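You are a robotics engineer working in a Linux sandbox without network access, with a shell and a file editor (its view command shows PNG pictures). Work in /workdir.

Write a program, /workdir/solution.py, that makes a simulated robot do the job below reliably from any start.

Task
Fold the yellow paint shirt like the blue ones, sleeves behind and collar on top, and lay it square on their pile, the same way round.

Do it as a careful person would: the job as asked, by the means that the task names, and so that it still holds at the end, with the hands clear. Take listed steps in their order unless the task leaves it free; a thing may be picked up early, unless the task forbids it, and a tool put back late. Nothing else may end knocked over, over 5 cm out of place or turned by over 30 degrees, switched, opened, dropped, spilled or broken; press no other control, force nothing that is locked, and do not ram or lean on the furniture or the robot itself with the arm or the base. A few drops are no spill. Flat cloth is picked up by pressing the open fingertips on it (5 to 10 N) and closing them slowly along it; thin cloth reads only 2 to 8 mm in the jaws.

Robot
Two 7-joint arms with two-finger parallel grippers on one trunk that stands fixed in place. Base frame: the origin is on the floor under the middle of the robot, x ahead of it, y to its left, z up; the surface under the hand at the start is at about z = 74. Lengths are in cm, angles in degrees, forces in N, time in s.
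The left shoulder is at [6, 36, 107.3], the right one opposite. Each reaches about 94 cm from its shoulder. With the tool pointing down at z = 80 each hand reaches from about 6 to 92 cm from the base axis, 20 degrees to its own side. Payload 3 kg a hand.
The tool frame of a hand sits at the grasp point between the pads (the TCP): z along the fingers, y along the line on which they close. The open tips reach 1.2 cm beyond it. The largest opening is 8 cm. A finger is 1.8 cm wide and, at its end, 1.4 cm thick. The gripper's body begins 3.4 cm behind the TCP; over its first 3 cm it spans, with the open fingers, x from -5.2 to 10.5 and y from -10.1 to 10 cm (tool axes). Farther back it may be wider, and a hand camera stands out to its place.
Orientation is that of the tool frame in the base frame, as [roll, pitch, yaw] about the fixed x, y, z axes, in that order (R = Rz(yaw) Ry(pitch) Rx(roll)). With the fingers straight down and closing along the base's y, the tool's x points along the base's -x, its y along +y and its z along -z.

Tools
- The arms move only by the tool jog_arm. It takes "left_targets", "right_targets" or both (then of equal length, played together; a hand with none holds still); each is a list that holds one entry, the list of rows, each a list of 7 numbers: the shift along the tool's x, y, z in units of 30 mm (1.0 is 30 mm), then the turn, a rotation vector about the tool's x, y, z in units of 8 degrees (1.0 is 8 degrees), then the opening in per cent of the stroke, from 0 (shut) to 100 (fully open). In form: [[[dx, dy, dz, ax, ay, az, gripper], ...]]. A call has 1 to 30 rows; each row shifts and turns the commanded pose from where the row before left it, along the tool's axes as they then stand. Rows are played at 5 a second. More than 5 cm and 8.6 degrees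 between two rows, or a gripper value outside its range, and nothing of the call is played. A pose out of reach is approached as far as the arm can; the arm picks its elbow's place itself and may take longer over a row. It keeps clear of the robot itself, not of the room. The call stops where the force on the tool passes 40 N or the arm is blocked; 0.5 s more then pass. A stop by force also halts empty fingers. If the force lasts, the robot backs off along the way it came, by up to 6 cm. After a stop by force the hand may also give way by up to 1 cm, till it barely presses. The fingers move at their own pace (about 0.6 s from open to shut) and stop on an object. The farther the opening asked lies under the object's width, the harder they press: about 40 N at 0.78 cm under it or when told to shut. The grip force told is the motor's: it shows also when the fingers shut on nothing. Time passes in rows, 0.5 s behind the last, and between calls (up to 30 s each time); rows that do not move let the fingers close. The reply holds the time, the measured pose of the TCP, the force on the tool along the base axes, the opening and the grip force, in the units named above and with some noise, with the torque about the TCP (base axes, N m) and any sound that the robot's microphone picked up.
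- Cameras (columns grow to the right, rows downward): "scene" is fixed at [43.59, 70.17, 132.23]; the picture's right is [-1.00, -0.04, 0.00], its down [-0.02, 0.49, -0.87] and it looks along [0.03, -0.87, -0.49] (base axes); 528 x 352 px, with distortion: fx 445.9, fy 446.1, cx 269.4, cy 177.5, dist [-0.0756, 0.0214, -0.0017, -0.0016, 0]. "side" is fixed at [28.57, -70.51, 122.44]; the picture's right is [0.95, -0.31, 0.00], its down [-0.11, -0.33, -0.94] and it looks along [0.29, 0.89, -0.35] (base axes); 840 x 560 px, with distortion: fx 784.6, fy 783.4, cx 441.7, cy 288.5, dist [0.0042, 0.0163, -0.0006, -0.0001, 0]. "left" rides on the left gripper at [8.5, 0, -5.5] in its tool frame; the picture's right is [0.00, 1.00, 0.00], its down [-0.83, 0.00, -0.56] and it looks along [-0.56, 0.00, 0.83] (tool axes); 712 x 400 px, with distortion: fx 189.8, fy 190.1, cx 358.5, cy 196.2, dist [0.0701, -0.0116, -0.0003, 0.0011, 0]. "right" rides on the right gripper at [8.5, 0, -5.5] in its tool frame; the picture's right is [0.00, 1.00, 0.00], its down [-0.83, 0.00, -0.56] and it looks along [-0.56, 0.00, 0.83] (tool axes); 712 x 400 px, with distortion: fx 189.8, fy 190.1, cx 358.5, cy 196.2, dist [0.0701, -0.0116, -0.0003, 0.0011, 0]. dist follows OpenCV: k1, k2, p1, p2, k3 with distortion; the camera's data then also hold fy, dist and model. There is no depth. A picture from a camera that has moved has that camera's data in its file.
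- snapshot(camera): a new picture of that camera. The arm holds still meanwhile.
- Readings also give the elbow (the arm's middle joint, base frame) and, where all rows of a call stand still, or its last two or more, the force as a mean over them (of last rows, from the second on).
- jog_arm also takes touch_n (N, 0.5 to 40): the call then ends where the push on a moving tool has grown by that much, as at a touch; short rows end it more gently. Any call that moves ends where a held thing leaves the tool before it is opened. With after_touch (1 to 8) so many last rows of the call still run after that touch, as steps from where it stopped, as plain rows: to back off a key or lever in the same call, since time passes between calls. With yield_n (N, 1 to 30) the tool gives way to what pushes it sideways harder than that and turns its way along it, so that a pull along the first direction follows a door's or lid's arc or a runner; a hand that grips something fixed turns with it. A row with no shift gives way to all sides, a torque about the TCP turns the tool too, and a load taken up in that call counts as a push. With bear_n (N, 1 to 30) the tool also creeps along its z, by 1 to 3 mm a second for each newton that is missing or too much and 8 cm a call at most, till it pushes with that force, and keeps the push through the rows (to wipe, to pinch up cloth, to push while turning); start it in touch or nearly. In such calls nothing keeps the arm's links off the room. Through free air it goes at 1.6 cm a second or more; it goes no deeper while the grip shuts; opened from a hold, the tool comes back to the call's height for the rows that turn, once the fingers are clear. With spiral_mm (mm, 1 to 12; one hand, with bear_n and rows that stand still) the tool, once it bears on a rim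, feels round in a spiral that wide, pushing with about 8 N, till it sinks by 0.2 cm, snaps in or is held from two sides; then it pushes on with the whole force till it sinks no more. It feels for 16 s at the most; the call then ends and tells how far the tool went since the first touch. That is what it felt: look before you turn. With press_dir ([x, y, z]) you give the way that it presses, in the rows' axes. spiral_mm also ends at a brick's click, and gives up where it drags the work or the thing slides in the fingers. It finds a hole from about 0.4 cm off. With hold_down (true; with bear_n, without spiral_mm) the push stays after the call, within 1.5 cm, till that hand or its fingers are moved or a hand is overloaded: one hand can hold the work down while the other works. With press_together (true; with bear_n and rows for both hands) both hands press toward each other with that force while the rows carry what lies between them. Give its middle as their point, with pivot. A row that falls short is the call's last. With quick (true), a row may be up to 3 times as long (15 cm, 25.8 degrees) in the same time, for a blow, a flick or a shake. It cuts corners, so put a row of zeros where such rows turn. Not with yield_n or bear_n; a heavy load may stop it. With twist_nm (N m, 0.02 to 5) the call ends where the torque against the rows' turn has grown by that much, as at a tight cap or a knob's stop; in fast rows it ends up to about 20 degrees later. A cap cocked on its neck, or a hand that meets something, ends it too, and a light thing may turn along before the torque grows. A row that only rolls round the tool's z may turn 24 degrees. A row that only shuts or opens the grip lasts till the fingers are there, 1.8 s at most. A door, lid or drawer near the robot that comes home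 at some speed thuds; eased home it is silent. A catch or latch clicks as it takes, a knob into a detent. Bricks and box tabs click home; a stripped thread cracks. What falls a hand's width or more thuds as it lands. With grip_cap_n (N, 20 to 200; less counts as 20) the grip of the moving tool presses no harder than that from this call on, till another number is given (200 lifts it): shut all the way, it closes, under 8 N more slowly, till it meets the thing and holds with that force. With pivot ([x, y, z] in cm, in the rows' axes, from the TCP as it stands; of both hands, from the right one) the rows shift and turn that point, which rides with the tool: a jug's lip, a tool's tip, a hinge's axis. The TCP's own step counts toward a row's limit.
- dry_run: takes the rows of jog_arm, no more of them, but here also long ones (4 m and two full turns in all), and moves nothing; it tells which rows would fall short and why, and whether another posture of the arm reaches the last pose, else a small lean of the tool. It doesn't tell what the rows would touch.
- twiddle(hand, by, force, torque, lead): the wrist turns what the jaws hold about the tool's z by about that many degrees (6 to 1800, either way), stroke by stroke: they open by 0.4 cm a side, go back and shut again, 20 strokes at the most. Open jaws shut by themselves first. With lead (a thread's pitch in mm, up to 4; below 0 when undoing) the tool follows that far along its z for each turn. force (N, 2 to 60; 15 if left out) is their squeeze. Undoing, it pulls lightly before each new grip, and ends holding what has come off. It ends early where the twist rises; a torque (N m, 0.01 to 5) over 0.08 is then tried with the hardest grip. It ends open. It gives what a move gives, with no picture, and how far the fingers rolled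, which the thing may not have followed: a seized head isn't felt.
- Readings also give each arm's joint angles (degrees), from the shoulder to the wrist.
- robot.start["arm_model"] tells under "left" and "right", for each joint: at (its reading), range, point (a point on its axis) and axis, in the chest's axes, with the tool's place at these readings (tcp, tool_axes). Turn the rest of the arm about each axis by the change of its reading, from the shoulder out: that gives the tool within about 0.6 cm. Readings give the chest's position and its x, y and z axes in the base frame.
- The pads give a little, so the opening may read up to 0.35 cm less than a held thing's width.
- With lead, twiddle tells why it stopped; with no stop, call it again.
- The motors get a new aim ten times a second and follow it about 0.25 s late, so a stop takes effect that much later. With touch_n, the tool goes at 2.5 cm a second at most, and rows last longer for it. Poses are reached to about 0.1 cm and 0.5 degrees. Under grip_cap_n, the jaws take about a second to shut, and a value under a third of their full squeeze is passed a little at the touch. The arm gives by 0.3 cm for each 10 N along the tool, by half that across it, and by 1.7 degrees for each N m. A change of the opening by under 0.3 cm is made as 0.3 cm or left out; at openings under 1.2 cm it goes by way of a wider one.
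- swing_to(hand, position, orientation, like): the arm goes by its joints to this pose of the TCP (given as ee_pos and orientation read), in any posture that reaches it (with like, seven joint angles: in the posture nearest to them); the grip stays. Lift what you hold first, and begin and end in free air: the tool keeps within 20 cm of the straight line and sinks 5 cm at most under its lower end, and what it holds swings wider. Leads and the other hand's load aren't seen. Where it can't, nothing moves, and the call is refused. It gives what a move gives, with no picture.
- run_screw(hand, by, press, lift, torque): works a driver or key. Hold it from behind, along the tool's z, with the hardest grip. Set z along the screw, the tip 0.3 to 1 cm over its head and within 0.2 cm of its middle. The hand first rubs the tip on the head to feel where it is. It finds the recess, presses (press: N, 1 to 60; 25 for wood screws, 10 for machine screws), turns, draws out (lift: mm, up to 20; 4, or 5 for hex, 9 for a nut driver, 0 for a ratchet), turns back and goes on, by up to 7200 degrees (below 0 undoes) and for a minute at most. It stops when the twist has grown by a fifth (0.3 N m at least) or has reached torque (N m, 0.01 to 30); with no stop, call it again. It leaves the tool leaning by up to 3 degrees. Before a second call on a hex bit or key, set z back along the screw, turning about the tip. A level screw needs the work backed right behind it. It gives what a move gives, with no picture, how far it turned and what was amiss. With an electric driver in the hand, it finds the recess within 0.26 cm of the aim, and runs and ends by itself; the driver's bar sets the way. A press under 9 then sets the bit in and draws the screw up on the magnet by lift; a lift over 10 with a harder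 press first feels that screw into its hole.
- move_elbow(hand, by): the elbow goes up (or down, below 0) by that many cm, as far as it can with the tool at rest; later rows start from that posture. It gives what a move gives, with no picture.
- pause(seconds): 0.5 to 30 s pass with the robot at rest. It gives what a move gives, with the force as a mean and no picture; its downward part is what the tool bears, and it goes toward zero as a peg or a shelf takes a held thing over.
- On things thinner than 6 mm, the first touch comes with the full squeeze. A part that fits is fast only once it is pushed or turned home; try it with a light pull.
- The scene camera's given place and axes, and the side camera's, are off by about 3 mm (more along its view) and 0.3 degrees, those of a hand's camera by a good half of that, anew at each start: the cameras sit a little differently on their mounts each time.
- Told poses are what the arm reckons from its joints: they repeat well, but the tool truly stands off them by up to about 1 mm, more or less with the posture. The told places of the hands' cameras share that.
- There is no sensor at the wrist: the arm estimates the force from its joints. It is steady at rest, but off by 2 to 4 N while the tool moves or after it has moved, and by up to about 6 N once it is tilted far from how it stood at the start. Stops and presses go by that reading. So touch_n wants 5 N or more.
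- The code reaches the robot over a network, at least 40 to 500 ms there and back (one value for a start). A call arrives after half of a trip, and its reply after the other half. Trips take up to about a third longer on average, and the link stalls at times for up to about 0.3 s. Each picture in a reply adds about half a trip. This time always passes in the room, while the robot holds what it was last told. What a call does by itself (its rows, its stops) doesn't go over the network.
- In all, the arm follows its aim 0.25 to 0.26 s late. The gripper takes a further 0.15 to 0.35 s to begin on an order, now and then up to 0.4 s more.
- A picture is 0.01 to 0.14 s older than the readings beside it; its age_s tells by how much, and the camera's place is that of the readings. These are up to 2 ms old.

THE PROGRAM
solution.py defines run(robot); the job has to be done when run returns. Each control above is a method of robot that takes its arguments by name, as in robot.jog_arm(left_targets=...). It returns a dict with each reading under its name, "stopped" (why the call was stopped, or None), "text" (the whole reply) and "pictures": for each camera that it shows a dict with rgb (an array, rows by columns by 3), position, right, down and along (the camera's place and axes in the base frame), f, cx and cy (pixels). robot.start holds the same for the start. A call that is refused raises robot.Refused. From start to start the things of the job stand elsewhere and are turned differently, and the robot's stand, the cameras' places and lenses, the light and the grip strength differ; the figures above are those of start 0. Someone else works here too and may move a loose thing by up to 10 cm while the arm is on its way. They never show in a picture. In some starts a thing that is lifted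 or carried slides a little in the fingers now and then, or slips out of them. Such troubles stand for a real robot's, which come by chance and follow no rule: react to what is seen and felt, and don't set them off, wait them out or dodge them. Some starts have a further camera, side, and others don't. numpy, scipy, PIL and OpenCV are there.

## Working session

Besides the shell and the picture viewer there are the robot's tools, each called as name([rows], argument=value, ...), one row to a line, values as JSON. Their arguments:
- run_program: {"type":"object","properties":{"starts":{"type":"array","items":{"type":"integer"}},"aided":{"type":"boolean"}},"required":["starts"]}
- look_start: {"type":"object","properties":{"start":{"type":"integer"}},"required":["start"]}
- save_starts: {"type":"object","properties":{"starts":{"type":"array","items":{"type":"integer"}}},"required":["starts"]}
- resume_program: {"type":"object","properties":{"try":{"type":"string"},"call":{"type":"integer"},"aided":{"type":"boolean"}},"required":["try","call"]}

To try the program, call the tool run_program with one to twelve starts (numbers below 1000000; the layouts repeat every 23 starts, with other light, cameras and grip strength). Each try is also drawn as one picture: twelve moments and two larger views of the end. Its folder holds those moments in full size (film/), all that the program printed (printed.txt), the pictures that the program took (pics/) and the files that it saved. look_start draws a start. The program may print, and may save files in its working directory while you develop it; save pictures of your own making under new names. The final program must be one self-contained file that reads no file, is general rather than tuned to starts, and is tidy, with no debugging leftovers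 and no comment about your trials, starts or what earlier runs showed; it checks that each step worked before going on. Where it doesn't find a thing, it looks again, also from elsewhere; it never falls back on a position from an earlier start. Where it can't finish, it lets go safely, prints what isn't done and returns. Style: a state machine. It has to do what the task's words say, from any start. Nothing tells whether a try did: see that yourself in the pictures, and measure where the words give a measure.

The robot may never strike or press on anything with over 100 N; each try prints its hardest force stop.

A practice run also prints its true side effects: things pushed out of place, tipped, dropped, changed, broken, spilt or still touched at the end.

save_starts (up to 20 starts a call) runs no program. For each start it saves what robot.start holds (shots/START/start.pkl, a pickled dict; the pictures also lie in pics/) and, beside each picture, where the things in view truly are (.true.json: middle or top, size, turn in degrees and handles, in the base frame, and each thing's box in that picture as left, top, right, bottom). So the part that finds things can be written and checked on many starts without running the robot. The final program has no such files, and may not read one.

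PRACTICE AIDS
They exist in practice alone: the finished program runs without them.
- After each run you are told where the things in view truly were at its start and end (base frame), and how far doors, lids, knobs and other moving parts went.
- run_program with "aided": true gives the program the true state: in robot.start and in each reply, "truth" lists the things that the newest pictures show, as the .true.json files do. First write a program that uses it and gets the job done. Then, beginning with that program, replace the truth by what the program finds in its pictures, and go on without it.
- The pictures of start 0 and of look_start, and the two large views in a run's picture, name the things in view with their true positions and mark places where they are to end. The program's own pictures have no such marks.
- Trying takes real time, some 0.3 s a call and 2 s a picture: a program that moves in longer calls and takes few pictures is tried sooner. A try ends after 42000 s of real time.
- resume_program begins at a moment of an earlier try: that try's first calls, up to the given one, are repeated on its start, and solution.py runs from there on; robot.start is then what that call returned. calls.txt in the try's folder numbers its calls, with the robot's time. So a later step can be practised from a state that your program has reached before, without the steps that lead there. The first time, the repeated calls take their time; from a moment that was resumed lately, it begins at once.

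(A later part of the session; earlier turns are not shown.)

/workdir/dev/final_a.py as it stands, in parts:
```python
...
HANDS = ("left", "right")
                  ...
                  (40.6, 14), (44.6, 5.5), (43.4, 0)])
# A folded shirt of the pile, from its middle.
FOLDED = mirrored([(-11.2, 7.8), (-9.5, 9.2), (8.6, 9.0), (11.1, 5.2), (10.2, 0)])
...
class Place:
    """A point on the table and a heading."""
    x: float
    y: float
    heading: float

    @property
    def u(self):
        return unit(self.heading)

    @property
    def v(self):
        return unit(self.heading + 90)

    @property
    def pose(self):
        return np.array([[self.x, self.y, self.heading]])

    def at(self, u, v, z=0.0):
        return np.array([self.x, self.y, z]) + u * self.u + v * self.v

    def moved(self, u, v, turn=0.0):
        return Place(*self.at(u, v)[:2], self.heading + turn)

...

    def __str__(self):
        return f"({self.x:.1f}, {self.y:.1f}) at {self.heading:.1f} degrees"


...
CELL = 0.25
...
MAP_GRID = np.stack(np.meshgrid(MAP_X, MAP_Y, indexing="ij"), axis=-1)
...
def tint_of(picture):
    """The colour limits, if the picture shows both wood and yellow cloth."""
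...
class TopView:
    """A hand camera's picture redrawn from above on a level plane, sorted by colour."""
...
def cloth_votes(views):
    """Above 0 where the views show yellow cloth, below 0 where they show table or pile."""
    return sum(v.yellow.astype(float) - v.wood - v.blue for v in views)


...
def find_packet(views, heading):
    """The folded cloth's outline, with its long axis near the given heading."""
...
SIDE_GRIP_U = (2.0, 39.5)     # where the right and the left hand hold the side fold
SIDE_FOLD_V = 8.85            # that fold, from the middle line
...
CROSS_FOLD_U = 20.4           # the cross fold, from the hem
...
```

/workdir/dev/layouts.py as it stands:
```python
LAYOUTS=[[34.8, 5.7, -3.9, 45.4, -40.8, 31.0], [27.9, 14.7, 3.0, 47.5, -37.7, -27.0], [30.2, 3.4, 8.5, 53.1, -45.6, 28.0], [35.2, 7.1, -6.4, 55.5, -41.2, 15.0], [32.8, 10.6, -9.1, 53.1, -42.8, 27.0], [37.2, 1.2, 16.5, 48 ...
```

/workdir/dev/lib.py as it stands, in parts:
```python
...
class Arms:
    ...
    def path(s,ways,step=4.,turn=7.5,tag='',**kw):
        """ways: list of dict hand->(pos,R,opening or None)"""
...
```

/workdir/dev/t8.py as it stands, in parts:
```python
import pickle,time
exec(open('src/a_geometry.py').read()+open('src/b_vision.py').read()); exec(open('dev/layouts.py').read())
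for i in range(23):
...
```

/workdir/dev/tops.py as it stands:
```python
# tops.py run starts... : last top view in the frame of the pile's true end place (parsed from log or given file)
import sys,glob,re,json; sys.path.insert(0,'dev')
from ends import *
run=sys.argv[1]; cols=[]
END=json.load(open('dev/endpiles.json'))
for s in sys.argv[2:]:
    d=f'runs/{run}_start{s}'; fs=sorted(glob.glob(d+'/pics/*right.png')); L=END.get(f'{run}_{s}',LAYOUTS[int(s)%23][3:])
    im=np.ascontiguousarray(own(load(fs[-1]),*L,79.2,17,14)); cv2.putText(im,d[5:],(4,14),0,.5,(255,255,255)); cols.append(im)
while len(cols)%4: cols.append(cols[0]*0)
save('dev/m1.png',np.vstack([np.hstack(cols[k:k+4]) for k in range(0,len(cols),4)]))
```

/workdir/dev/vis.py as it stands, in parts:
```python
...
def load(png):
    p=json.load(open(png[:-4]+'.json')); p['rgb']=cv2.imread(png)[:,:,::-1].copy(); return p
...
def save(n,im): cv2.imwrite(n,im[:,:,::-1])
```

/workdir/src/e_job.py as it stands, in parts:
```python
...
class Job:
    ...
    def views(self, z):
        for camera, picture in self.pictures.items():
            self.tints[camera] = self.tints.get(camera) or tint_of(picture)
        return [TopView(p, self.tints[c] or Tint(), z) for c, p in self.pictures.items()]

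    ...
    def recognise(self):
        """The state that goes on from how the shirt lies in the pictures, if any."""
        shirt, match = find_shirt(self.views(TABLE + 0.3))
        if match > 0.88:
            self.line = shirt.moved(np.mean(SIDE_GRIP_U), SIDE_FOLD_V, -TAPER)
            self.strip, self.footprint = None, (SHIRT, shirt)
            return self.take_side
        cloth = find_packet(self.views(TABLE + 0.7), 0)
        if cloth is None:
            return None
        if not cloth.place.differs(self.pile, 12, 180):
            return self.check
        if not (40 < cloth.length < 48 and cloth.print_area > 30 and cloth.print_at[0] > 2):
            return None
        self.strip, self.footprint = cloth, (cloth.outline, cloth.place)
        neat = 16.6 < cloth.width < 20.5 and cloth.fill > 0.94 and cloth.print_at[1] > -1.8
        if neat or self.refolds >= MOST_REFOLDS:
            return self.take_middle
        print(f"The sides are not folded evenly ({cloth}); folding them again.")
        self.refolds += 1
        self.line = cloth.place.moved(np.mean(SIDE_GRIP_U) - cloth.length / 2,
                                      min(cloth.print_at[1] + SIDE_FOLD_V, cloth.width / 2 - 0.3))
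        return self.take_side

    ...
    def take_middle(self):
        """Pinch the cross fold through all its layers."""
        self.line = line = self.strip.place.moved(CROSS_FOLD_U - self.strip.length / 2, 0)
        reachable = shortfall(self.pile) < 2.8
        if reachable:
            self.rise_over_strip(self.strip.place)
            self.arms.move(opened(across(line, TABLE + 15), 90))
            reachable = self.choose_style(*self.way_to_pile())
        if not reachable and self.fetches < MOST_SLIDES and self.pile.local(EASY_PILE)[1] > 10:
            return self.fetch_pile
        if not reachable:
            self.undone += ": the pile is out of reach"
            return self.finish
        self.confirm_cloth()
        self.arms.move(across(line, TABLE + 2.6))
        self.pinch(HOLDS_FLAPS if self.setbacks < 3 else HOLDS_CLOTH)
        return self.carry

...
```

View /workdir/runs/035_start92015/film.png

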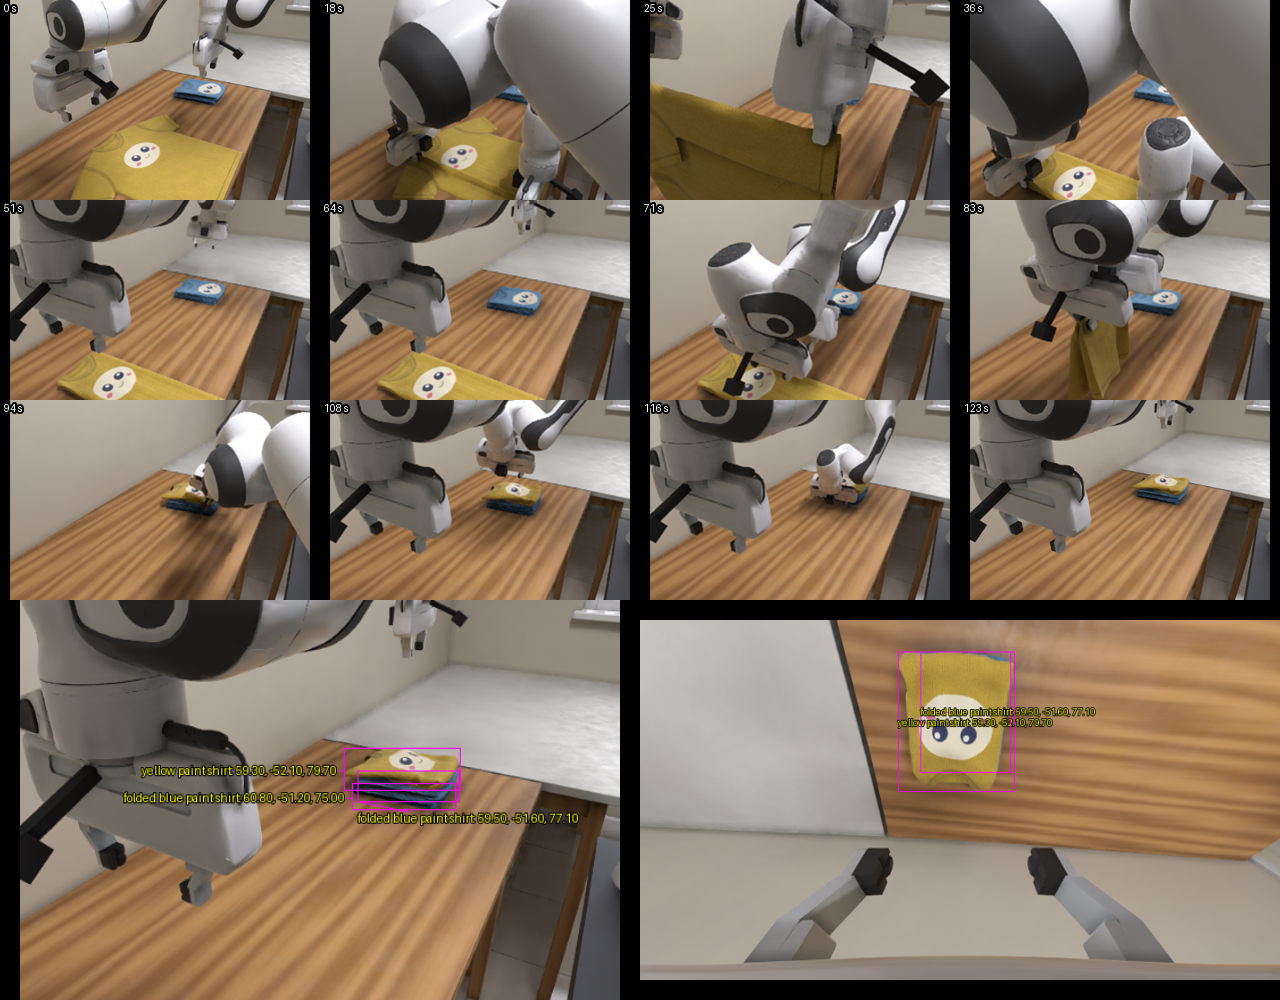

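```bash
cd /workdir && cat > dev/t19.py <<'EOF'
import sys,glob,json,re; sys.path.insert(0,'dev')
from vis import load
import numpy as np, cv2
from PIL import Image
ns={}; exec(''.join(open(f'src/{n}.py').read() for n in ('a_geometry','b_vision')),ns); globals().update({k:v for k,v in ns.items() if not k.startswith('__')})
rows=[]
for d in sorted(sum([glob.glob(f'runs/{r}') for r in sys.argv[2:]],[]),key=lambda d:int(d.split('start')[1])%23):
    L=sorted(glob.glob(d+'/pics/*left.png')); Rr=sorted(glob.glob(d+'/pics/*right.png'))
    t={c:tint_of(load(d+f'/pics/000_{c}.png')) for c in HANDS}
    for f in L[1:]:
        p=load(f)
        if abs(p['position'][2]-109.5)<1 and 47<p['position'][0]<55 and abs(p['right'][1])<0.2:
            n=int(f.split('/')[-1][:3]); g=[x for x in Rr if int(x.split('/')[-1][:3])==n+1]
            if not g: continue
            q=load(g[0]); views=[TopView(p,t['left'] or tint_of(p),74.7),TopView(q,t['right'] or tint_of(q),74.7)]
            k=find_packet(views,0)
            if k and k.length>40 and k.width<22: break
    else: print(d,'none'); continue
    print(d[5:].ljust(16),'L%-2d'%(int(d.split('start')[1])%23),'len %.1f hem %.1f collar %.1f print %.1f area %.0f'%(k.length,k.place.x-k.length/2,k.place.x+k.length/2,k.place.x+k.print_at[0],k.print_area))
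    if sys.argv[1]=='pic':
        sl=np.s_[int((20-10)/CELL):int((78-10)/CELL),int((0+85)/CELL):int((32+85)/CELL)]
        m=np.zeros(MAP_GRID.shape[:2]+(3,),np.uint8); vt=cloth_votes(views); m[vt>0]=(255,255,0); m[vt<0]=(120,60,0)
        rows.append(np.hstack([cv2.resize(x[sl][::-1,::-1],None,fx=2.5,fy=2.5) for x in (views[0].rgb,views[1].rgb,m)]))
if rows:
    while len(rows)%2: rows.append(rows[0]*0)
    Image.fromarray(np.vstack([np.hstack(rows[i:i+2]) for i in range(0,len(rows),2)])).save('dev/m2.png')
EOF
python3 dev/t19.py no '03[2-5]_*'; python3 dev/t19.py pic 035_start92015 034_start13815 032_start9215 035_start92011
```

```text
033_start11500   L0  len 43.4 hem 30.3 collar 73.7 print 58.9 area 102
035_start92000   L0  len 43.3 hem 29.9 collar 73.1 print 58.5 area 100
032_start9201    L1  len 43.4 hem 30.1 collar 73.6 print 58.8 area 103
034_start13801   L1  len 43.6 hem 30.1 collar 73.8 print 58.8 area 106
033_start11502   L2  len 43.5 hem 30.4 collar 73.9 print 59.1 area 106
035_start92002   L2  len 43.5 hem 30.2 collar 73.7 print 58.9 area 104
runs/034_start13803 none
032_start9203    L3  len 43.0 hem 30.5 collar 73.4 print 58.8 area 104
033_start11504   L4  len 43.4 hem 30.0 collar 73.4 print 58.5 area 104
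runs/035_start92004 none
033_start11505   L5  len 43.6 hem 29.9 collar 73.6 print 58.5 area 90
035_start92005   L5  len 42.8 hem 30.8 collar 73.6 print 59.0 area 103
032_start9205    L5  len 42.9 hem 30.6 collar 73.4 print 58.9 area 103
032_start9206    L6  len 43.2 hem 29.9 collar 73.1 print 58.5 area 105
runs/034_start13806 none
034_start13807   L7  len 43.2 hem 30.1 collar 73.3 print 58.6 area 103
032_start9207    L7  len 43.6 hem 29.8 collar 73.4 print 58.6 area 107
032_start9208    L8  len 42.8 hem 30.4 collar 73.1 print 58.7 area 101
034_start13808   L8  len 43.4 hem 30.4 collar 73.8 print 59.0 area 105
032_start9209    L9  len 43.4 hem 30.4 collar 73.7 print 59.0 area 104
033_start11509   L9  len 43.2 hem 30.1 collar 73.3 print 58.5 area 100
034_start13809   L9  len 43.7 hem 30.0 collar 73.6 print 58.7 area 104
runs/035_start92010 none
033_start11510   L10 len 42.8 hem 30.5 collar 73.3 print 58.9 area 102
035_start92011   L11 len 43.1 hem 30.2 collar 73.3 print 58.7 area 104
033_start11511   L11 len 43.4 hem 30.1 collar 73.5 print 58.7 area 110
033_start11512   L12 len 43.5 hem 30.4 collar 73.9 print 59.1 area 103
runs/035_start92012 none
035_start92013   L13 len 42.8 hem 30.5 collar 73.3 print 58.7 area 102
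033_start11513   L13 len 43.1 hem 30.2 collar 73.3 print 58.7 area 108
032_start9214    L14 len 43.6 hem 29.9 collar 73.6 print 58.7 area 105
runs/034_start13814 none
035_start92015   L15 len 45.1 hem 28.5 collar 73.6 print 58.7 area 102
032_start9215    L15 len 44.2 hem 29.2 collar 73.4 print 58.6 area 105
034_start13815   L15 len 45.1 hem 28.4 collar 73.5 print 58.7 area 105
035_start92016   L16 len 43.1 hem 29.7 collar 72.8 print 58.1 area 105
033_start11516   L16 len 43.3 hem 30.5 collar 73.9 print 59.1 area 99
runs/034_start13817 none
032_start9217    L17 len 43.3 hem 30.5 collar 73.8 print 59.1 area 104
034_start13818   L18 len 43.3 hem 30.1 collar 73.5 print 58.9 area 106
032_start9218    L18 len 43.3 hem 30.2 collar 73.5 print 58.8 area 106
035_start92019   L19 len 43.5 hem 30.1 collar 73.5 print 58.9 area 100
runs/033_start11519 none
034_start13820   L20 len 43.3 hem 29.9 collar 73.2 print 58.5 area 104
032_start9221    L21 len 42.6 hem 30.5 collar 73.0 print 58.6 area 98
034_start13821   L21 len 43.7 hem 29.7 collar 73.4 print 58.5 area 96
runs/033_start11522 none
035_start92022   L22 len 43.2 hem 30.5 collar 73.7 print 58.9 area 103
035_start92011   L11 len 43.1 hem 30.2 collar 73.3 print 58.7 area 104
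035_start92015   L15 len 45.1 hem 28.5 collar 73.6 print 58.7 area 102
034_start13815   L15 len 45.1 hem 28.4 collar 73.5 print 58.7 area 105
032_start9215    L15 len 44.2 hem 29.2 collar 73.4 print 58.6 area 105
```

View /workdir/dev/m2.png

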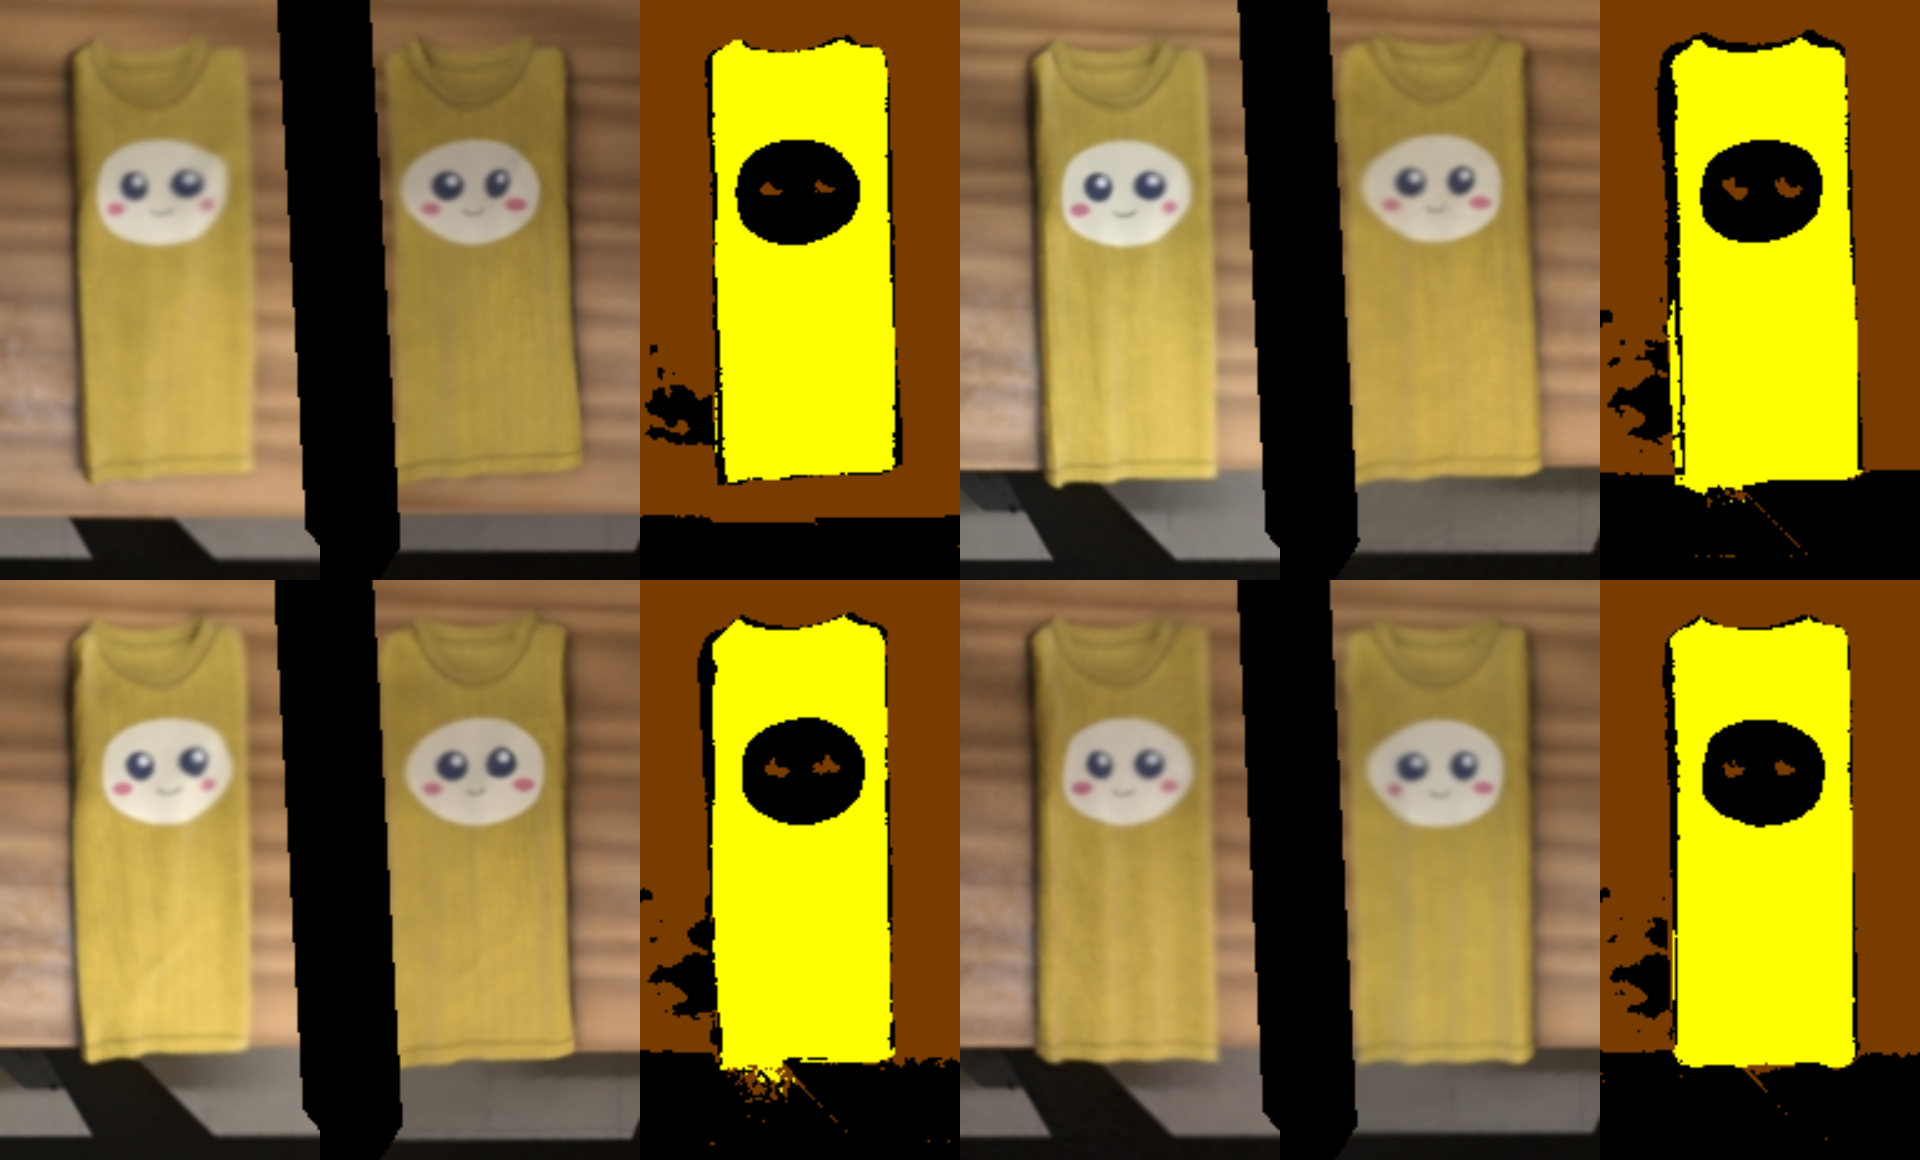

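```bash
cd /workdir && cp -r src dev/src_035 && python3 - <<'EOF'
def edit(p,*pairs):
    s=open(p).read()
    for a,b in pairs:
        assert s.count(a)==1,(p,s.count(a),a)
        s=s.replace(a,b)
    open(p,'w').write(s)
edit('src/a_geometry.py',('# A folded shirt of the pile','''# The strip that it makes with its sides folded behind.
STRIP_LENGTH, STRIP_PRINT_U = 43.3, 28.55
# A folded shirt of the pile'''))
edit('src/b_vision.py',('''    def __str__(self):
        return f"{self.length:.1f} by''','''    @property
    def hem(self):
        """The middle of a strip's hem, from three cues, as one end may hang over the table's edge."""
        cues = -self.length / 2, self.print_at[0] - STRIP_PRINT_U, self.length / 2 - STRIP_LENGTH
        return self.place.moved(np.median(cues), 0)

    def __str__(self):
        return f"{self.length:.1f} by'''))
edit('src/e_job.py',('''        self.line = cloth.place.moved(np.mean(SIDE_GRIP_U) - cloth.length / 2,
                                      min(cloth.print_at[1] + SIDE_FOLD_V, cloth.width / 2 - 0.3))
''','''        self.line = cloth.hem.moved(np.mean(SIDE_GRIP_U),
                                    min(cloth.print_at[1] + SIDE_FOLD_V, cloth.width / 2 - 0.3))
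'''),('self.strip.place.moved(CROSS_FOLD_U - self.strip.length / 2, 0)','self.strip.hem.moved(CROSS_FOLD_U, 0)'))
EOF
sed -i "s/k.place.x+k.print_at\[0\],k.print_area))/k.place.x+k.print_at[0],k.print_area),'-> hem %.1f'%k.hem.x)/" dev/t19.py; python3 dev/t19.py no '034_*' '035_*' '032_start9215' | grep -v none; dev/build.sh; cp solution.py dev/final_b.py; diff dev/final_a.py solution.py
```

```text
035_start92000   L0  len 43.3 hem 29.9 collar 73.1 print 58.5 area 100 -> hem 29.9
034_start13801   L1  len 43.6 hem 30.1 collar 73.8 print 58.8 area 106 -> hem 30.2
035_start92002   L2  len 43.5 hem 30.2 collar 73.7 print 58.9 area 104 -> hem 30.4
035_start92005   L5  len 42.8 hem 30.8 collar 73.6 print 59.0 area 103 -> hem 30.4
034_start13807   L7  len 43.2 hem 30.1 collar 73.3 print 58.6 area 103 -> hem 30.0
034_start13808   L8  len 43.4 hem 30.4 collar 73.8 print 59.0 area 105 -> hem 30.5
034_start13809   L9  len 43.7 hem 30.0 collar 73.6 print 58.7 area 104 -> hem 30.2
035_start92011   L11 len 43.1 hem 30.2 collar 73.3 print 58.7 area 104 -> hem 30.1
035_start92013   L13 len 42.8 hem 30.5 collar 73.3 print 58.7 area 102 -> hem 30.2
034_start13815   L15 len 45.1 hem 28.4 collar 73.5 print 58.7 area 105 -> hem 30.2
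035_start92015   L15 len 45.1 hem 28.5 collar 73.6 print 58.7 area 102 -> hem 30.2
032_start9215    L15 len 44.2 hem 29.2 collar 73.4 print 58.6 area 105 -> hem 30.1
035_start92016   L16 len 43.1 hem 29.7 collar 72.8 print 58.1 area 105 -> hem 29.6
034_start13818   L18 len 43.3 hem 30.1 collar 73.5 print 58.9 area 106 -> hem 30.2
035_start92019   L19 len 43.5 hem 30.1 collar 73.5 print 58.9 area 100 -> hem 30.2
034_start13820   L20 len 43.3 hem 29.9 collar 73.2 print 58.5 area 104 -> hem 29.9
034_start13821   L21 len 43.7 hem 29.7 collar 73.4 print 58.5 area 96 -> hem 29.9
035_start92022   L22 len 43.2 hem 30.5 collar 73.7 print 58.9 area 103 -> hem 30.4
built
35a36,37
> # The strip that it makes with its sides folded behind.
> STRIP_LENGTH, STRIP_PRINT_U = 43.3, 28.55
326a329,334
>     @property
>     def hem(self):
>         """The middle of a strip's hem, from three cues, as one end may hang over the table's edge."""
>         cues = -self.length / 2, self.print_at[0] - STRIP_PRINT_U, self.length / 2 - STRIP_LENGTH
>         return self.place.moved(np.median(cues), 0)
> 
716,717c724,725
<         self.line = cloth.place.moved(np.mean(SIDE_GRIP_U) - cloth.length / 2,
<                                       min(cloth.print_at[1] + SIDE_FOLD_V, cloth.width / 2 - 0.3))
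---
>         self.line = cloth.hem.moved(np.mean(SIDE_GRIP_U),
>                                     min(cloth.print_at[1] + SIDE_FOLD_V, cloth.width / 2 - 0.3))
811c819
<         self.line = line = self.strip.place.moved(CROSS_FOLD_U - self.strip.length / 2, 0)
---
>         self.line = line = self.strip.hem.moved(CROSS_FOLD_U, 0)
```

run_program(starts=[138015,161015,138014,138001,138003,138006,138007,138008,138009,138017,138018,138021])

```text
start 138015: the program ran to its end; ended at 122 s after 49 calls; force stops 0; side effects: none; picture: runs/036_start138015/film.png
truly, at the start (base frame, cm): yellow paint shirt middle [54.2, 0.7, 74.2], its own corners (two of the hem, then the upper outer ends) [[30.8, 17.0, 74.2], [31.3, -16.3, 74.2], [66.1, -24.3, 74.3], [65.3, 26.1, 74.3]], the middle of its top edge [74.5, 1.1, 74.2], 100% lying open; folded blue paint shirt middle [60.7, -50.6, 77.1], turned -85.0 degrees; folded blue paint shirt middle [61.9, -49.9, 75.0], turned -87.0 degrees
truly, at the end (base frame, cm): yellow paint shirt middle [59.2, -51.6, 79.8], its own corners (two of the hem, then the upper outer ends) [[65.7, -49.6, 78.6], [64.9, -54.8, 78.6], [64.4, -55.0, 79.5], [65.1, -56.6, 80.8]], the middle of its top edge [69.7, -50.5, 78.3], 27% lying open; folded blue paint shirt middle [59.6, -51.2, 77.1], turned -87.0 degrees; folded blue paint shirt middle [60.8, -50.8, 75.0], turned -89.0 degrees
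truly, parts that move: door lever turns from 0 (shut) to 40 (open) degrees: -0 at the start, -0 to -0 on the way, -0 at the end
The folded shirt measures 21.7 by 18.2 cm at (59.5, -40.4) at 8.9 degrees; the pile is at (59.3, -40.1) at 5.9 degrees.
The folded shirt measures 21.8 by 18.3 cm at (59.9, -51.6) at 3.9 degrees; the pile is at (59.6, -51.4) at 0.9 degrees.
Done: the yellow shirt lies folded on the pile.

start 161015: the program ran to its end; ended at 117 s after 49 calls; force stops 0; side effects: none; picture: runs/036_start161015/film.png
truly, at the start (base frame, cm): yellow paint shirt middle [54.2, 0.7, 74.2], its own corners (two of the hem, then the upper outer ends) [[30.8, 17.0, 74.2], [31.3, -16.3, 74.2], [66.1, -24.3, 74.3], [65.3, 26.1, 74.3]], the middle of its top edge [74.5, 1.1, 74.2], 100% lying open; folded blue paint shirt middle [60.7, -50.6, 77.1], turned -85.0 degrees; folded blue paint shirt middle [61.9, -49.9, 75.0], turned -87.0 degrees
truly, at the end (base frame, cm): yellow paint shirt middle [59.0, -51.1, 79.8], its own corners (two of the hem, then the upper outer ends) [[63.8, -49.3, 78.8], [64.7, -53.8, 78.8], [63.9, -52.0, 78.2], [64.4, -55.6, 80.7]], the middle of its top edge [68.6, -48.9, 78.3], 27% lying open; folded blue paint shirt middle [59.7, -51.2, 77.1], turned -88.0 degrees; folded blue paint shirt middle [60.9, -50.8, 75.0], turned -89.0 degrees
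truly, parts that move: door lever turns from 0 (shut) to 40 (open) degrees: -0 at the start, -0 to -0 on the way, -0 at the end
The folded shirt measures 21.9 by 18.2 cm at (58.9, -39.9) at 8.3 degrees; the pile is at (59.2, -40.0) at 6.3 degrees.
The folded shirt measures 22.0 by 18.3 cm at (59.3, -51.0) at 4.2 degrees; the pile is at (59.6, -51.2) at 2.2 degrees.
Done: the yellow shirt lies folded on the pile.

start 138014: the program ran to its end; ended at 116 s after 48 calls; force stops 0; side effects: none; picture: runs/036_start138014/film.png
truly, at the start (base frame, cm): yellow paint shirt middle [52.3, 2.6, 74.2], its own corners (two of the hem, then the upper outer ends) [[29.4, 19.7, 74.2], [28.9, -13.6, 74.2], [63.4, -22.8, 74.3], [64.2, 27.6, 74.3]], the middle of its top edge [72.6, 2.3, 74.2], 100% lying open; folded blue paint shirt middle [54.1, -46.3, 77.1], turned -107.0 degrees; folded blue paint shirt middle [55.1, -46.2, 75.0], turned -109.0 degrees
truly, at the end (base frame, cm): yellow paint shirt middle [51.9, -46.4, 79.8], its own corners (two of the hem, then the upper outer ends) [[59.0, -47.0, 78.7], [56.4, -50.3, 78.8], [55.7, -48.9, 79.0], [55.1, -52.9, 81.2]], the middle of its top edge [62.1, -49.6, 78.3], 26% lying open; folded blue paint shirt middle [52.6, -46.5, 77.1], turned -110.0 degrees; folded blue paint shirt middle [53.5, -46.5, 75.0], turned -110.0 degrees
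truly, parts that move: door lever turns from 0 (shut) to 40 (open) degrees: -0 at the start, -0 to -0 on the way, -0 at the end
The folded shirt measures 21.5 by 17.8 cm at (55.4, -38.8) at -15.0 degrees; the pile is at (55.4, -38.8) at -16.0 degrees.
The folded shirt measures 21.6 by 17.8 cm at (52.6, -46.7) at -18.1 degrees; the pile is at (52.6, -46.6) at -19.1 degrees.
Done: the yellow shirt lies folded on the pile.

start 138001: the program ran to its end; ended at 76 s after 37 calls; force stops 0; side effects: none; picture: runs/036_start138001/film.png
truly, at the start (base frame, cm): yellow paint shirt middle [51.0, 15.9, 74.2], its own corners (two of the hem, then the upper outer ends) [[27.0, 31.3, 74.2], [28.7, -2.0, 74.2], [63.7, -8.8, 74.3], [61.2, 41.6, 74.3]], the middle of its top edge [71.3, 16.9, 74.2], 100% lying open; folded blue paint shirt middle [47.5, -37.7, 77.1], turned -117.0 degrees; folded blue paint shirt middle [48.4, -37.3, 75.0], turned -119.0 degrees
truly, at the end (base frame, cm): yellow paint shirt middle [46.9, -36.9, 79.7], its own corners (two of the hem, then the upper outer ends) [[54.0, -38.4, 78.6], [50.9, -42.3, 78.9], [50.8, -41.8, 79.2], [49.5, -43.6, 81.1]], the middle of its top edge [57.4, -41.3, 78.3], 27% lying open; folded blue paint shirt middle [47.5, -37.7, 77.1], turned -117.0 degrees; folded blue paint shirt middle [48.4, -37.3, 75.0], turned -119.0 degrees
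The folded shirt measures 21.8 by 18.2 cm at (47.7, -37.2) at -24.0 degrees; the pile is at (47.7, -37.3) at -26.0 degrees.
Done: the yellow shirt lies folded on the pile.

start 138003: the program ran to its end; ended at 74 s after 37 calls; force stops 0; side effects: none; picture: runs/036_start138003/film.png
truly, at the start (base frame, cm): yellow paint shirt middle [58.2, 4.5, 74.2], its own corners (two of the hem, then the upper outer ends) [[37.1, 23.6, 74.2], [33.3, -9.5, 74.2], [66.8, -21.9, 74.3], [72.4, 28.2, 74.3]], the middle of its top edge [78.4, 2.2, 74.2], 100% lying open; folded blue paint shirt middle [55.5, -41.2, 77.1], turned -75.0 degrees; folded blue paint shirt middle [56.5, -39.9, 75.0], turned -78.0 degrees
truly, at the end (base frame, cm): yellow paint shirt middle [54.9, -40.8, 79.7], its own corners (two of the hem, then the upper outer ends) [[62.1, -35.2, 78.6], [62.0, -40.0, 79.0], [59.1, -40.0, 79.0], [61.3, -44.0, 80.7]], the middle of its top edge [65.6, -36.8, 78.3], 27% lying open; folded blue paint shirt middle [55.5, -41.2, 77.1], turned -75.0 degrees; folded blue paint shirt middle [56.5, -39.9, 75.0], turned -78.0 degrees
The folded shirt measures 21.3 by 18.2 cm at (55.4, -40.5) at 17.3 degrees; the pile is at (55.5, -40.8) at 16.3 degrees.
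Done: the yellow shirt lies folded on the pile.

start 138006: the program ran to its end; ended at 80 s after 38 calls; force stops 0; side effects: none; picture: runs/036_start138006/film.png
truly, at the start (base frame, cm): yellow paint shirt middle [49.6, 0.6, 74.2], its own corners (two of the hem, then the upper outer ends) [[27.0, 18.0, 74.2], [26.0, -15.3, 74.2], [60.3, -25.0, 74.3], [61.9, 25.5, 74.3]], the middle of its top edge [69.9, 0.0, 74.2], 100% lying open; folded blue paint shirt middle [43.7, -43.1, 77.1], turned -94.0 degrees; folded blue paint shirt middle [44.6, -43.2, 75.0], turned -97.0 degrees
truly, at the end (base frame, cm): yellow paint shirt middle [43.0, -43.0, 79.7], its own corners (two of the hem, then the upper outer ends) [[51.5, -39.8, 79.0], [49.2, -46.1, 78.6], [49.2, -40.2, 78.7], [47.9, -47.9, 81.0]], the middle of its top edge [54.7, -43.1, 78.3], 27% lying open; folded blue paint shirt middle [43.6, -43.1, 77.1], turned -94.0 degrees; folded blue paint shirt middle [44.6, -43.2, 75.0], turned -97.0 degrees
truly, parts that move: door lever turns from 0 (shut) to 40 (open) degrees: -0 at the start, -0 to -0 on the way, -0 at the end
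The folded shirt measures 21.6 by 19.1 cm at (43.6, -43.4) at -2.7 degrees; the pile is at (43.8, -42.8) at -3.2 degrees.
Done: the yellow shirt lies folded on the pile.

start 138007: the program ran to its end; ended at 85 s after 34 calls; force stops 0; side effects: none; picture: runs/036_start138007/film.png
truly, at the start (base frame, cm): yellow paint shirt middle [58.6, 10.4, 74.2], its own corners (two of the hem, then the upper outer ends) [[30.9, 17.4, 74.2], [43.1, -13.6, 74.2], [78.4, -9.0, 74.3], [60.0, 38.0, 74.3]], the middle of its top edge [77.5, 17.7, 74.2], 100% lying open; folded blue paint shirt middle [49.5, -37.3, 77.1], turned -65.0 degrees; folded blue paint shirt middle [50.2, -36.6, 75.0], turned -68.0 degrees
truly, at the end (base frame, cm): yellow paint shirt middle [49.0, -37.2, 79.8], its own corners (two of the hem, then the upper outer ends) [[55.4, -29.9, 79.0], [55.0, -37.0, 79.2], [55.2, -37.6, 79.6], [55.4, -40.1, 81.7]], the middle of its top edge [59.0, -31.4, 78.3], 27% lying open; folded blue paint shirt middle [49.5, -37.3, 77.1], turned -65.0 degrees; folded blue paint shirt middle [50.2, -36.6, 75.0], turned -68.0 degrees
The folded shirt measures 21.6 by 17.9 cm at (49.3, -36.7) at 28.0 degrees; the pile is at (49.6, -37.2) at 25.0 degrees.
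Done: the yellow shirt lies folded on the pile.

start 138008: the program ran to its end; ended at 75 s after 37 calls; force stops 0; side effects: none; picture: runs/036_start138008/film.png
truly, at the start (base frame, cm): yellow paint shirt middle [56.1, 5.5, 74.2], its own corners (two of the hem, then the upper outer ends) [[36.1, 25.8, 74.2], [30.5, -7.1, 74.2], [63.2, -21.3, 74.3], [71.6, 28.5, 74.3]], the middle of its top edge [76.1, 2.1, 74.2], 100% lying open; folded blue paint shirt middle [52.9, -41.6, 77.1], turned -93.0 degrees; folded blue paint shirt middle [53.9, -41.7, 75.0], turned -96.0 degrees
truly, at the end (base frame, cm): yellow paint shirt middle [52.7, -41.2, 79.7], its own corners (two of the hem, then the upper outer ends) [[59.9, -40.4, 79.4], [59.9, -42.6, 79.1], [58.5, -42.3, 78.8], [57.6, -46.7, 80.8]], the middle of its top edge [64.2, -40.4, 78.2], 27% lying open; folded blue paint shirt middle [52.9, -41.6, 77.1], turned -93.0 degrees; folded blue paint shirt middle [53.9, -41.7, 75.0], turned -96.0 degrees
The folded shirt measures 21.1 by 18.2 cm at (53.2, -41.2) at 1.5 degrees; the pile is at (53.0, -41.4) at -3.5 degrees.
Done: the yellow shirt lies folded on the pile.

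start 138009: the program ran to its end; ended at 76 s after 35 calls; force stops 0; side effects: none; picture: runs/036_start138009/film.png
truly, at the start (base frame, cm): yellow paint shirt middle [56.3, 12.5, 74.2], its own corners (two of the hem, then the upper outer ends) [[40.0, 35.9, 74.2], [28.9, 4.5, 74.2], [58.7, -15.1, 74.3], [75.5, 32.5, 74.3]], the middle of its top edge [75.4, 5.8, 74.2], 100% lying open; folded blue paint shirt middle [47.5, -37.7, 77.1], turned -90.0 degrees; folded blue paint shirt middle [48.5, -37.4, 75.0], turned -93.0 degrees
truly, at the end (base frame, cm): yellow paint shirt middle [46.3, -38.4, 79.5], its own corners (two of the hem, then the upper outer ends) [[53.5, -35.4, 78.8], [53.7, -40.2, 79.4], [53.0, -35.7, 79.9], [51.6, -43.0, 80.3]], the middle of its top edge [58.3, -38.3, 78.3], 29% lying open; folded blue paint shirt middle [47.5, -37.7, 77.1], turned -90.0 degrees; folded blue paint shirt middle [48.5, -37.4, 75.0], turned -93.0 degrees
The folded shirt measures 22.1 by 18.8 cm at (47.1, -38.1) at -2.7 degrees; the pile is at (47.5, -37.6) at 0.8 degrees.
Done: the yellow shirt lies folded on the pile.

start 138017: the program ran to its end; ended at 83 s after 41 calls; force stops 0; side effects: none; picture: runs/036_start138017/film.png
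truly, at the start (base frame, cm): yellow paint shirt middle [53.6, 14.8, 74.2], its own corners (two of the hem, then the upper outer ends) [[30.4, 31.4, 74.2], [30.5, -1.9, 74.2], [65.0, -10.3, 74.2], [65.0, 40.1, 74.2]], the middle of its top edge [73.9, 14.9, 74.2], 100% lying open; folded blue paint shirt middle [53.7, -36.7, 77.1], turned -113.0 degrees; folded blue paint shirt middle [54.6, -36.3, 75.0], turned -116.0 degrees
truly, at the end (base frame, cm): yellow paint shirt middle [53.0, -36.7, 79.6], its own corners (two of the hem, then the upper outer ends) [[59.6, -38.0, 79.2], [58.8, -39.7, 79.3], [57.8, -37.9, 78.2], [56.3, -43.6, 80.4]], the middle of its top edge [63.4, -42.4, 78.3], 27% lying open; folded blue paint shirt middle [53.7, -36.7, 77.1], turned -113.0 degrees; folded blue paint shirt middle [54.6, -36.3, 75.0], turned -116.0 degrees
The folded shirt measures 22.3 by 18.3 cm at (53.6, -37.3) at -26.8 degrees; the pile is at (53.7, -36.7) at -22.3 degrees.
The folded shirt measures 22.2 by 17.5 cm at (53.6, -37.2) at -24.3 degrees; the pile is at (53.7, -36.7) at -22.3 degrees.
Done: the yellow shirt lies folded on the pile.

start 138018: the program ran to its end; ended at 72 s after 37 calls; force stops 0; side effects: none; picture: runs/036_start138018/film.png
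truly, at the start (base frame, cm): yellow paint shirt middle [55.5, 0.7, 74.2], its own corners (two of the hem, then the upper outer ends) [[35.5, 21.1, 74.2], [29.8, -11.7, 74.2], [62.5, -26.1, 74.3], [71.1, 23.6, 74.3]], the middle of its top edge [75.5, -2.8, 74.2], 100% lying open; folded blue paint shirt middle [47.0, -44.4, 77.1], turned -77.0 degrees; folded blue paint shirt middle [48.1, -43.2, 75.0], turned -80.0 degrees
truly, at the end (base frame, cm): yellow paint shirt middle [46.5, -44.4, 79.8], its own corners (two of the hem, then the upper outer ends) [[53.1, -42.0, 79.0], [53.3, -46.1, 78.5], [53.3, -45.3, 80.2], [52.6, -48.5, 82.1]], the middle of its top edge [56.6, -41.3, 78.3], 26% lying open; folded blue paint shirt middle [47.0, -44.4, 77.1], turned -77.0 degrees; folded blue paint shirt middle [48.1, -43.2, 75.0], turned -80.0 degrees
truly, parts that move: door lever turns from 0 (shut) to 40 (open) degrees: -0 at the start, -0 to -0 on the way, -0 at the end
The folded shirt measures 21.3 by 17.8 cm at (46.8, -44.2) at 13.7 degrees; the pile is at (47.1, -44.5) at 10.7 degrees.
Done: the yellow shirt lies folded on the pile.

start 138021: the program ran to its end; ended at 75 s after 37 calls; force stops 0; side effects: none; picture: runs/036_start138021/film.png
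truly, at the start (base frame, cm): yellow paint shirt middle [57.6, -6.0, 74.2], its own corners (two of the hem, then the upper outer ends) [[33.5, 9.2, 74.2], [35.5, -24.0, 74.2], [70.5, -30.6, 74.3], [67.6, 19.8, 74.3]], the middle of its top edge [77.9, -4.9, 74.2], 100% lying open; folded blue paint shirt middle [42.6, -40.2, 77.1], turned -87.0 degrees; folded blue paint shirt middle [43.7, -39.6, 75.0], turned -89.0 degrees
truly, at the end (base frame, cm): yellow paint shirt middle [41.8, -40.1, 79.7], its own corners (two of the hem, then the upper outer ends) [[47.9, -37.8, 79.1], [47.9, -41.7, 79.5], [47.3, -40.3, 78.5], [47.3, -44.8, 81.0]], the middle of its top edge [53.4, -38.5, 78.3], 28% lying open; folded blue paint shirt middle [42.6, -40.2, 77.1], turned -87.0 degrees; folded blue paint shirt middle [43.7, -39.6, 75.0], turned -89.0 degrees
The folded shirt measures 22.4 by 18.3 cm at (42.6, -40.0) at 5.1 degrees; the pile is at (42.5, -40.1) at 3.6 degrees.
Done: the yellow shirt lies folded on the pile.
```

```bash
cd /workdir && cmp solution.py dev/final_b.py && echo same && python3 - <<'EOF'
import json
E=json.load(open('dev/endpiles.json'))
E.update({"036_138015":[59.6,-51.2,3],"036_161015":[59.7,-51.2,2],"036_138014":[52.6,-46.5,-20]})
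json.dump(E,open('dev/endpiles.json','w'))
EOF
python3 dev/meas.py '036_*'; python3 dev/tops.py 036 138015 161015 138014 138001 138003 138006 138007 138008 138009 138017 138018 138021
```

```text
same
036_start138001   L1  size 22.6 x 19.0  fold w 17.8 shoulder w 18.8 skew  2.5 worst edge 0.8 fill 0.97  edges near/right/far/left [0.4 0.7 0.1 0.8]
036_start138003   L3  size 22.5 x 19.1  fold w 17.7 shoulder w 18.8 skew  2.5 worst edge 1.1 fill 0.98  edges near/right/far/left [0.6 0.9 0.2 1.1]
036_start138006   L6  size 22.5 x 20.1  fold w 17.5 shoulder w 20.1 skew  0.0 worst edge 0.7 fill 0.95  edges near/right/far/left [ 0.2 -0.7 -0.2  0.5]
036_start138007   L7  size 22.7 x 18.8  fold w 17.8 shoulder w 18.4 skew  3.0 worst edge 0.8 fill 0.98  edges near/right/far/left [0.5 0.8 0.3 0.7]
036_start138008   L8  size 21.7 x 18.8  fold w 17.3 shoulder w 18.8 skew  3.0 worst edge 1.1 fill 0.99  edges near/right/far/left [ 1.1  0.8 -0.1  0.6]
036_start138009   L9  size 22.9 x 19.4  fold w 17.9 shoulder w 19.4 skew -1.5 worst edge 0.9 fill 0.97  edges near/right/far/left [-0.2 -0.9 -0.1 -0.4]
036_start138014   L14 size 22.2 x 18.5  fold w 17.6 shoulder w 18.5 skew  0.0 worst edge 0.6 fill 0.98  edges near/right/far/left [ 0.6  0.2 -0.1 -0.2]
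036_start138015   L15 size 22.9 x 19.1  fold w 17.7 shoulder w 18.5 skew  2.0 worst edge 0.6 fill 0.96  edges near/right/far/left [ 0.5 -0.5  0.6 -0.4]
036_start138017   L17 size 23.5 x 18.1  fold w 17.0 shoulder w 18.0 skew -1.5 worst edge 0.9 fill 0.98  edges near/right/far/left [ 0.1 -0.1  0.7 -0.9]
036_start138018   L18 size 21.9 x 18.5  fold w 17.8 shoulder w 18.5 skew  1.0 worst edge 0.6 fill 0.98  edges near/right/far/left [ 0.3  0.5 -0.6  0.1]
036_start138021   L21 size 23.4 x 18.9  fold w 17.7 shoulder w 18.8 skew  2.0 worst edge 0.6 fill 0.96  edges near/right/far/left [0.1 0.3 0.6 0.4]
036_start161015   L15 size 22.7 x 18.9  fold w 17.8 shoulder w 18.8 skew  0.5 worst edge 0.4 fill 0.96  edges near/right/far/left [-0.2  0.3 -0.4  0.2]
mean [22.64 18.94 17.62 18.79  1.12  0.75  0.97] sd [0.5  0.48 0.26 0.52 1.56 0.2  0.01]
```

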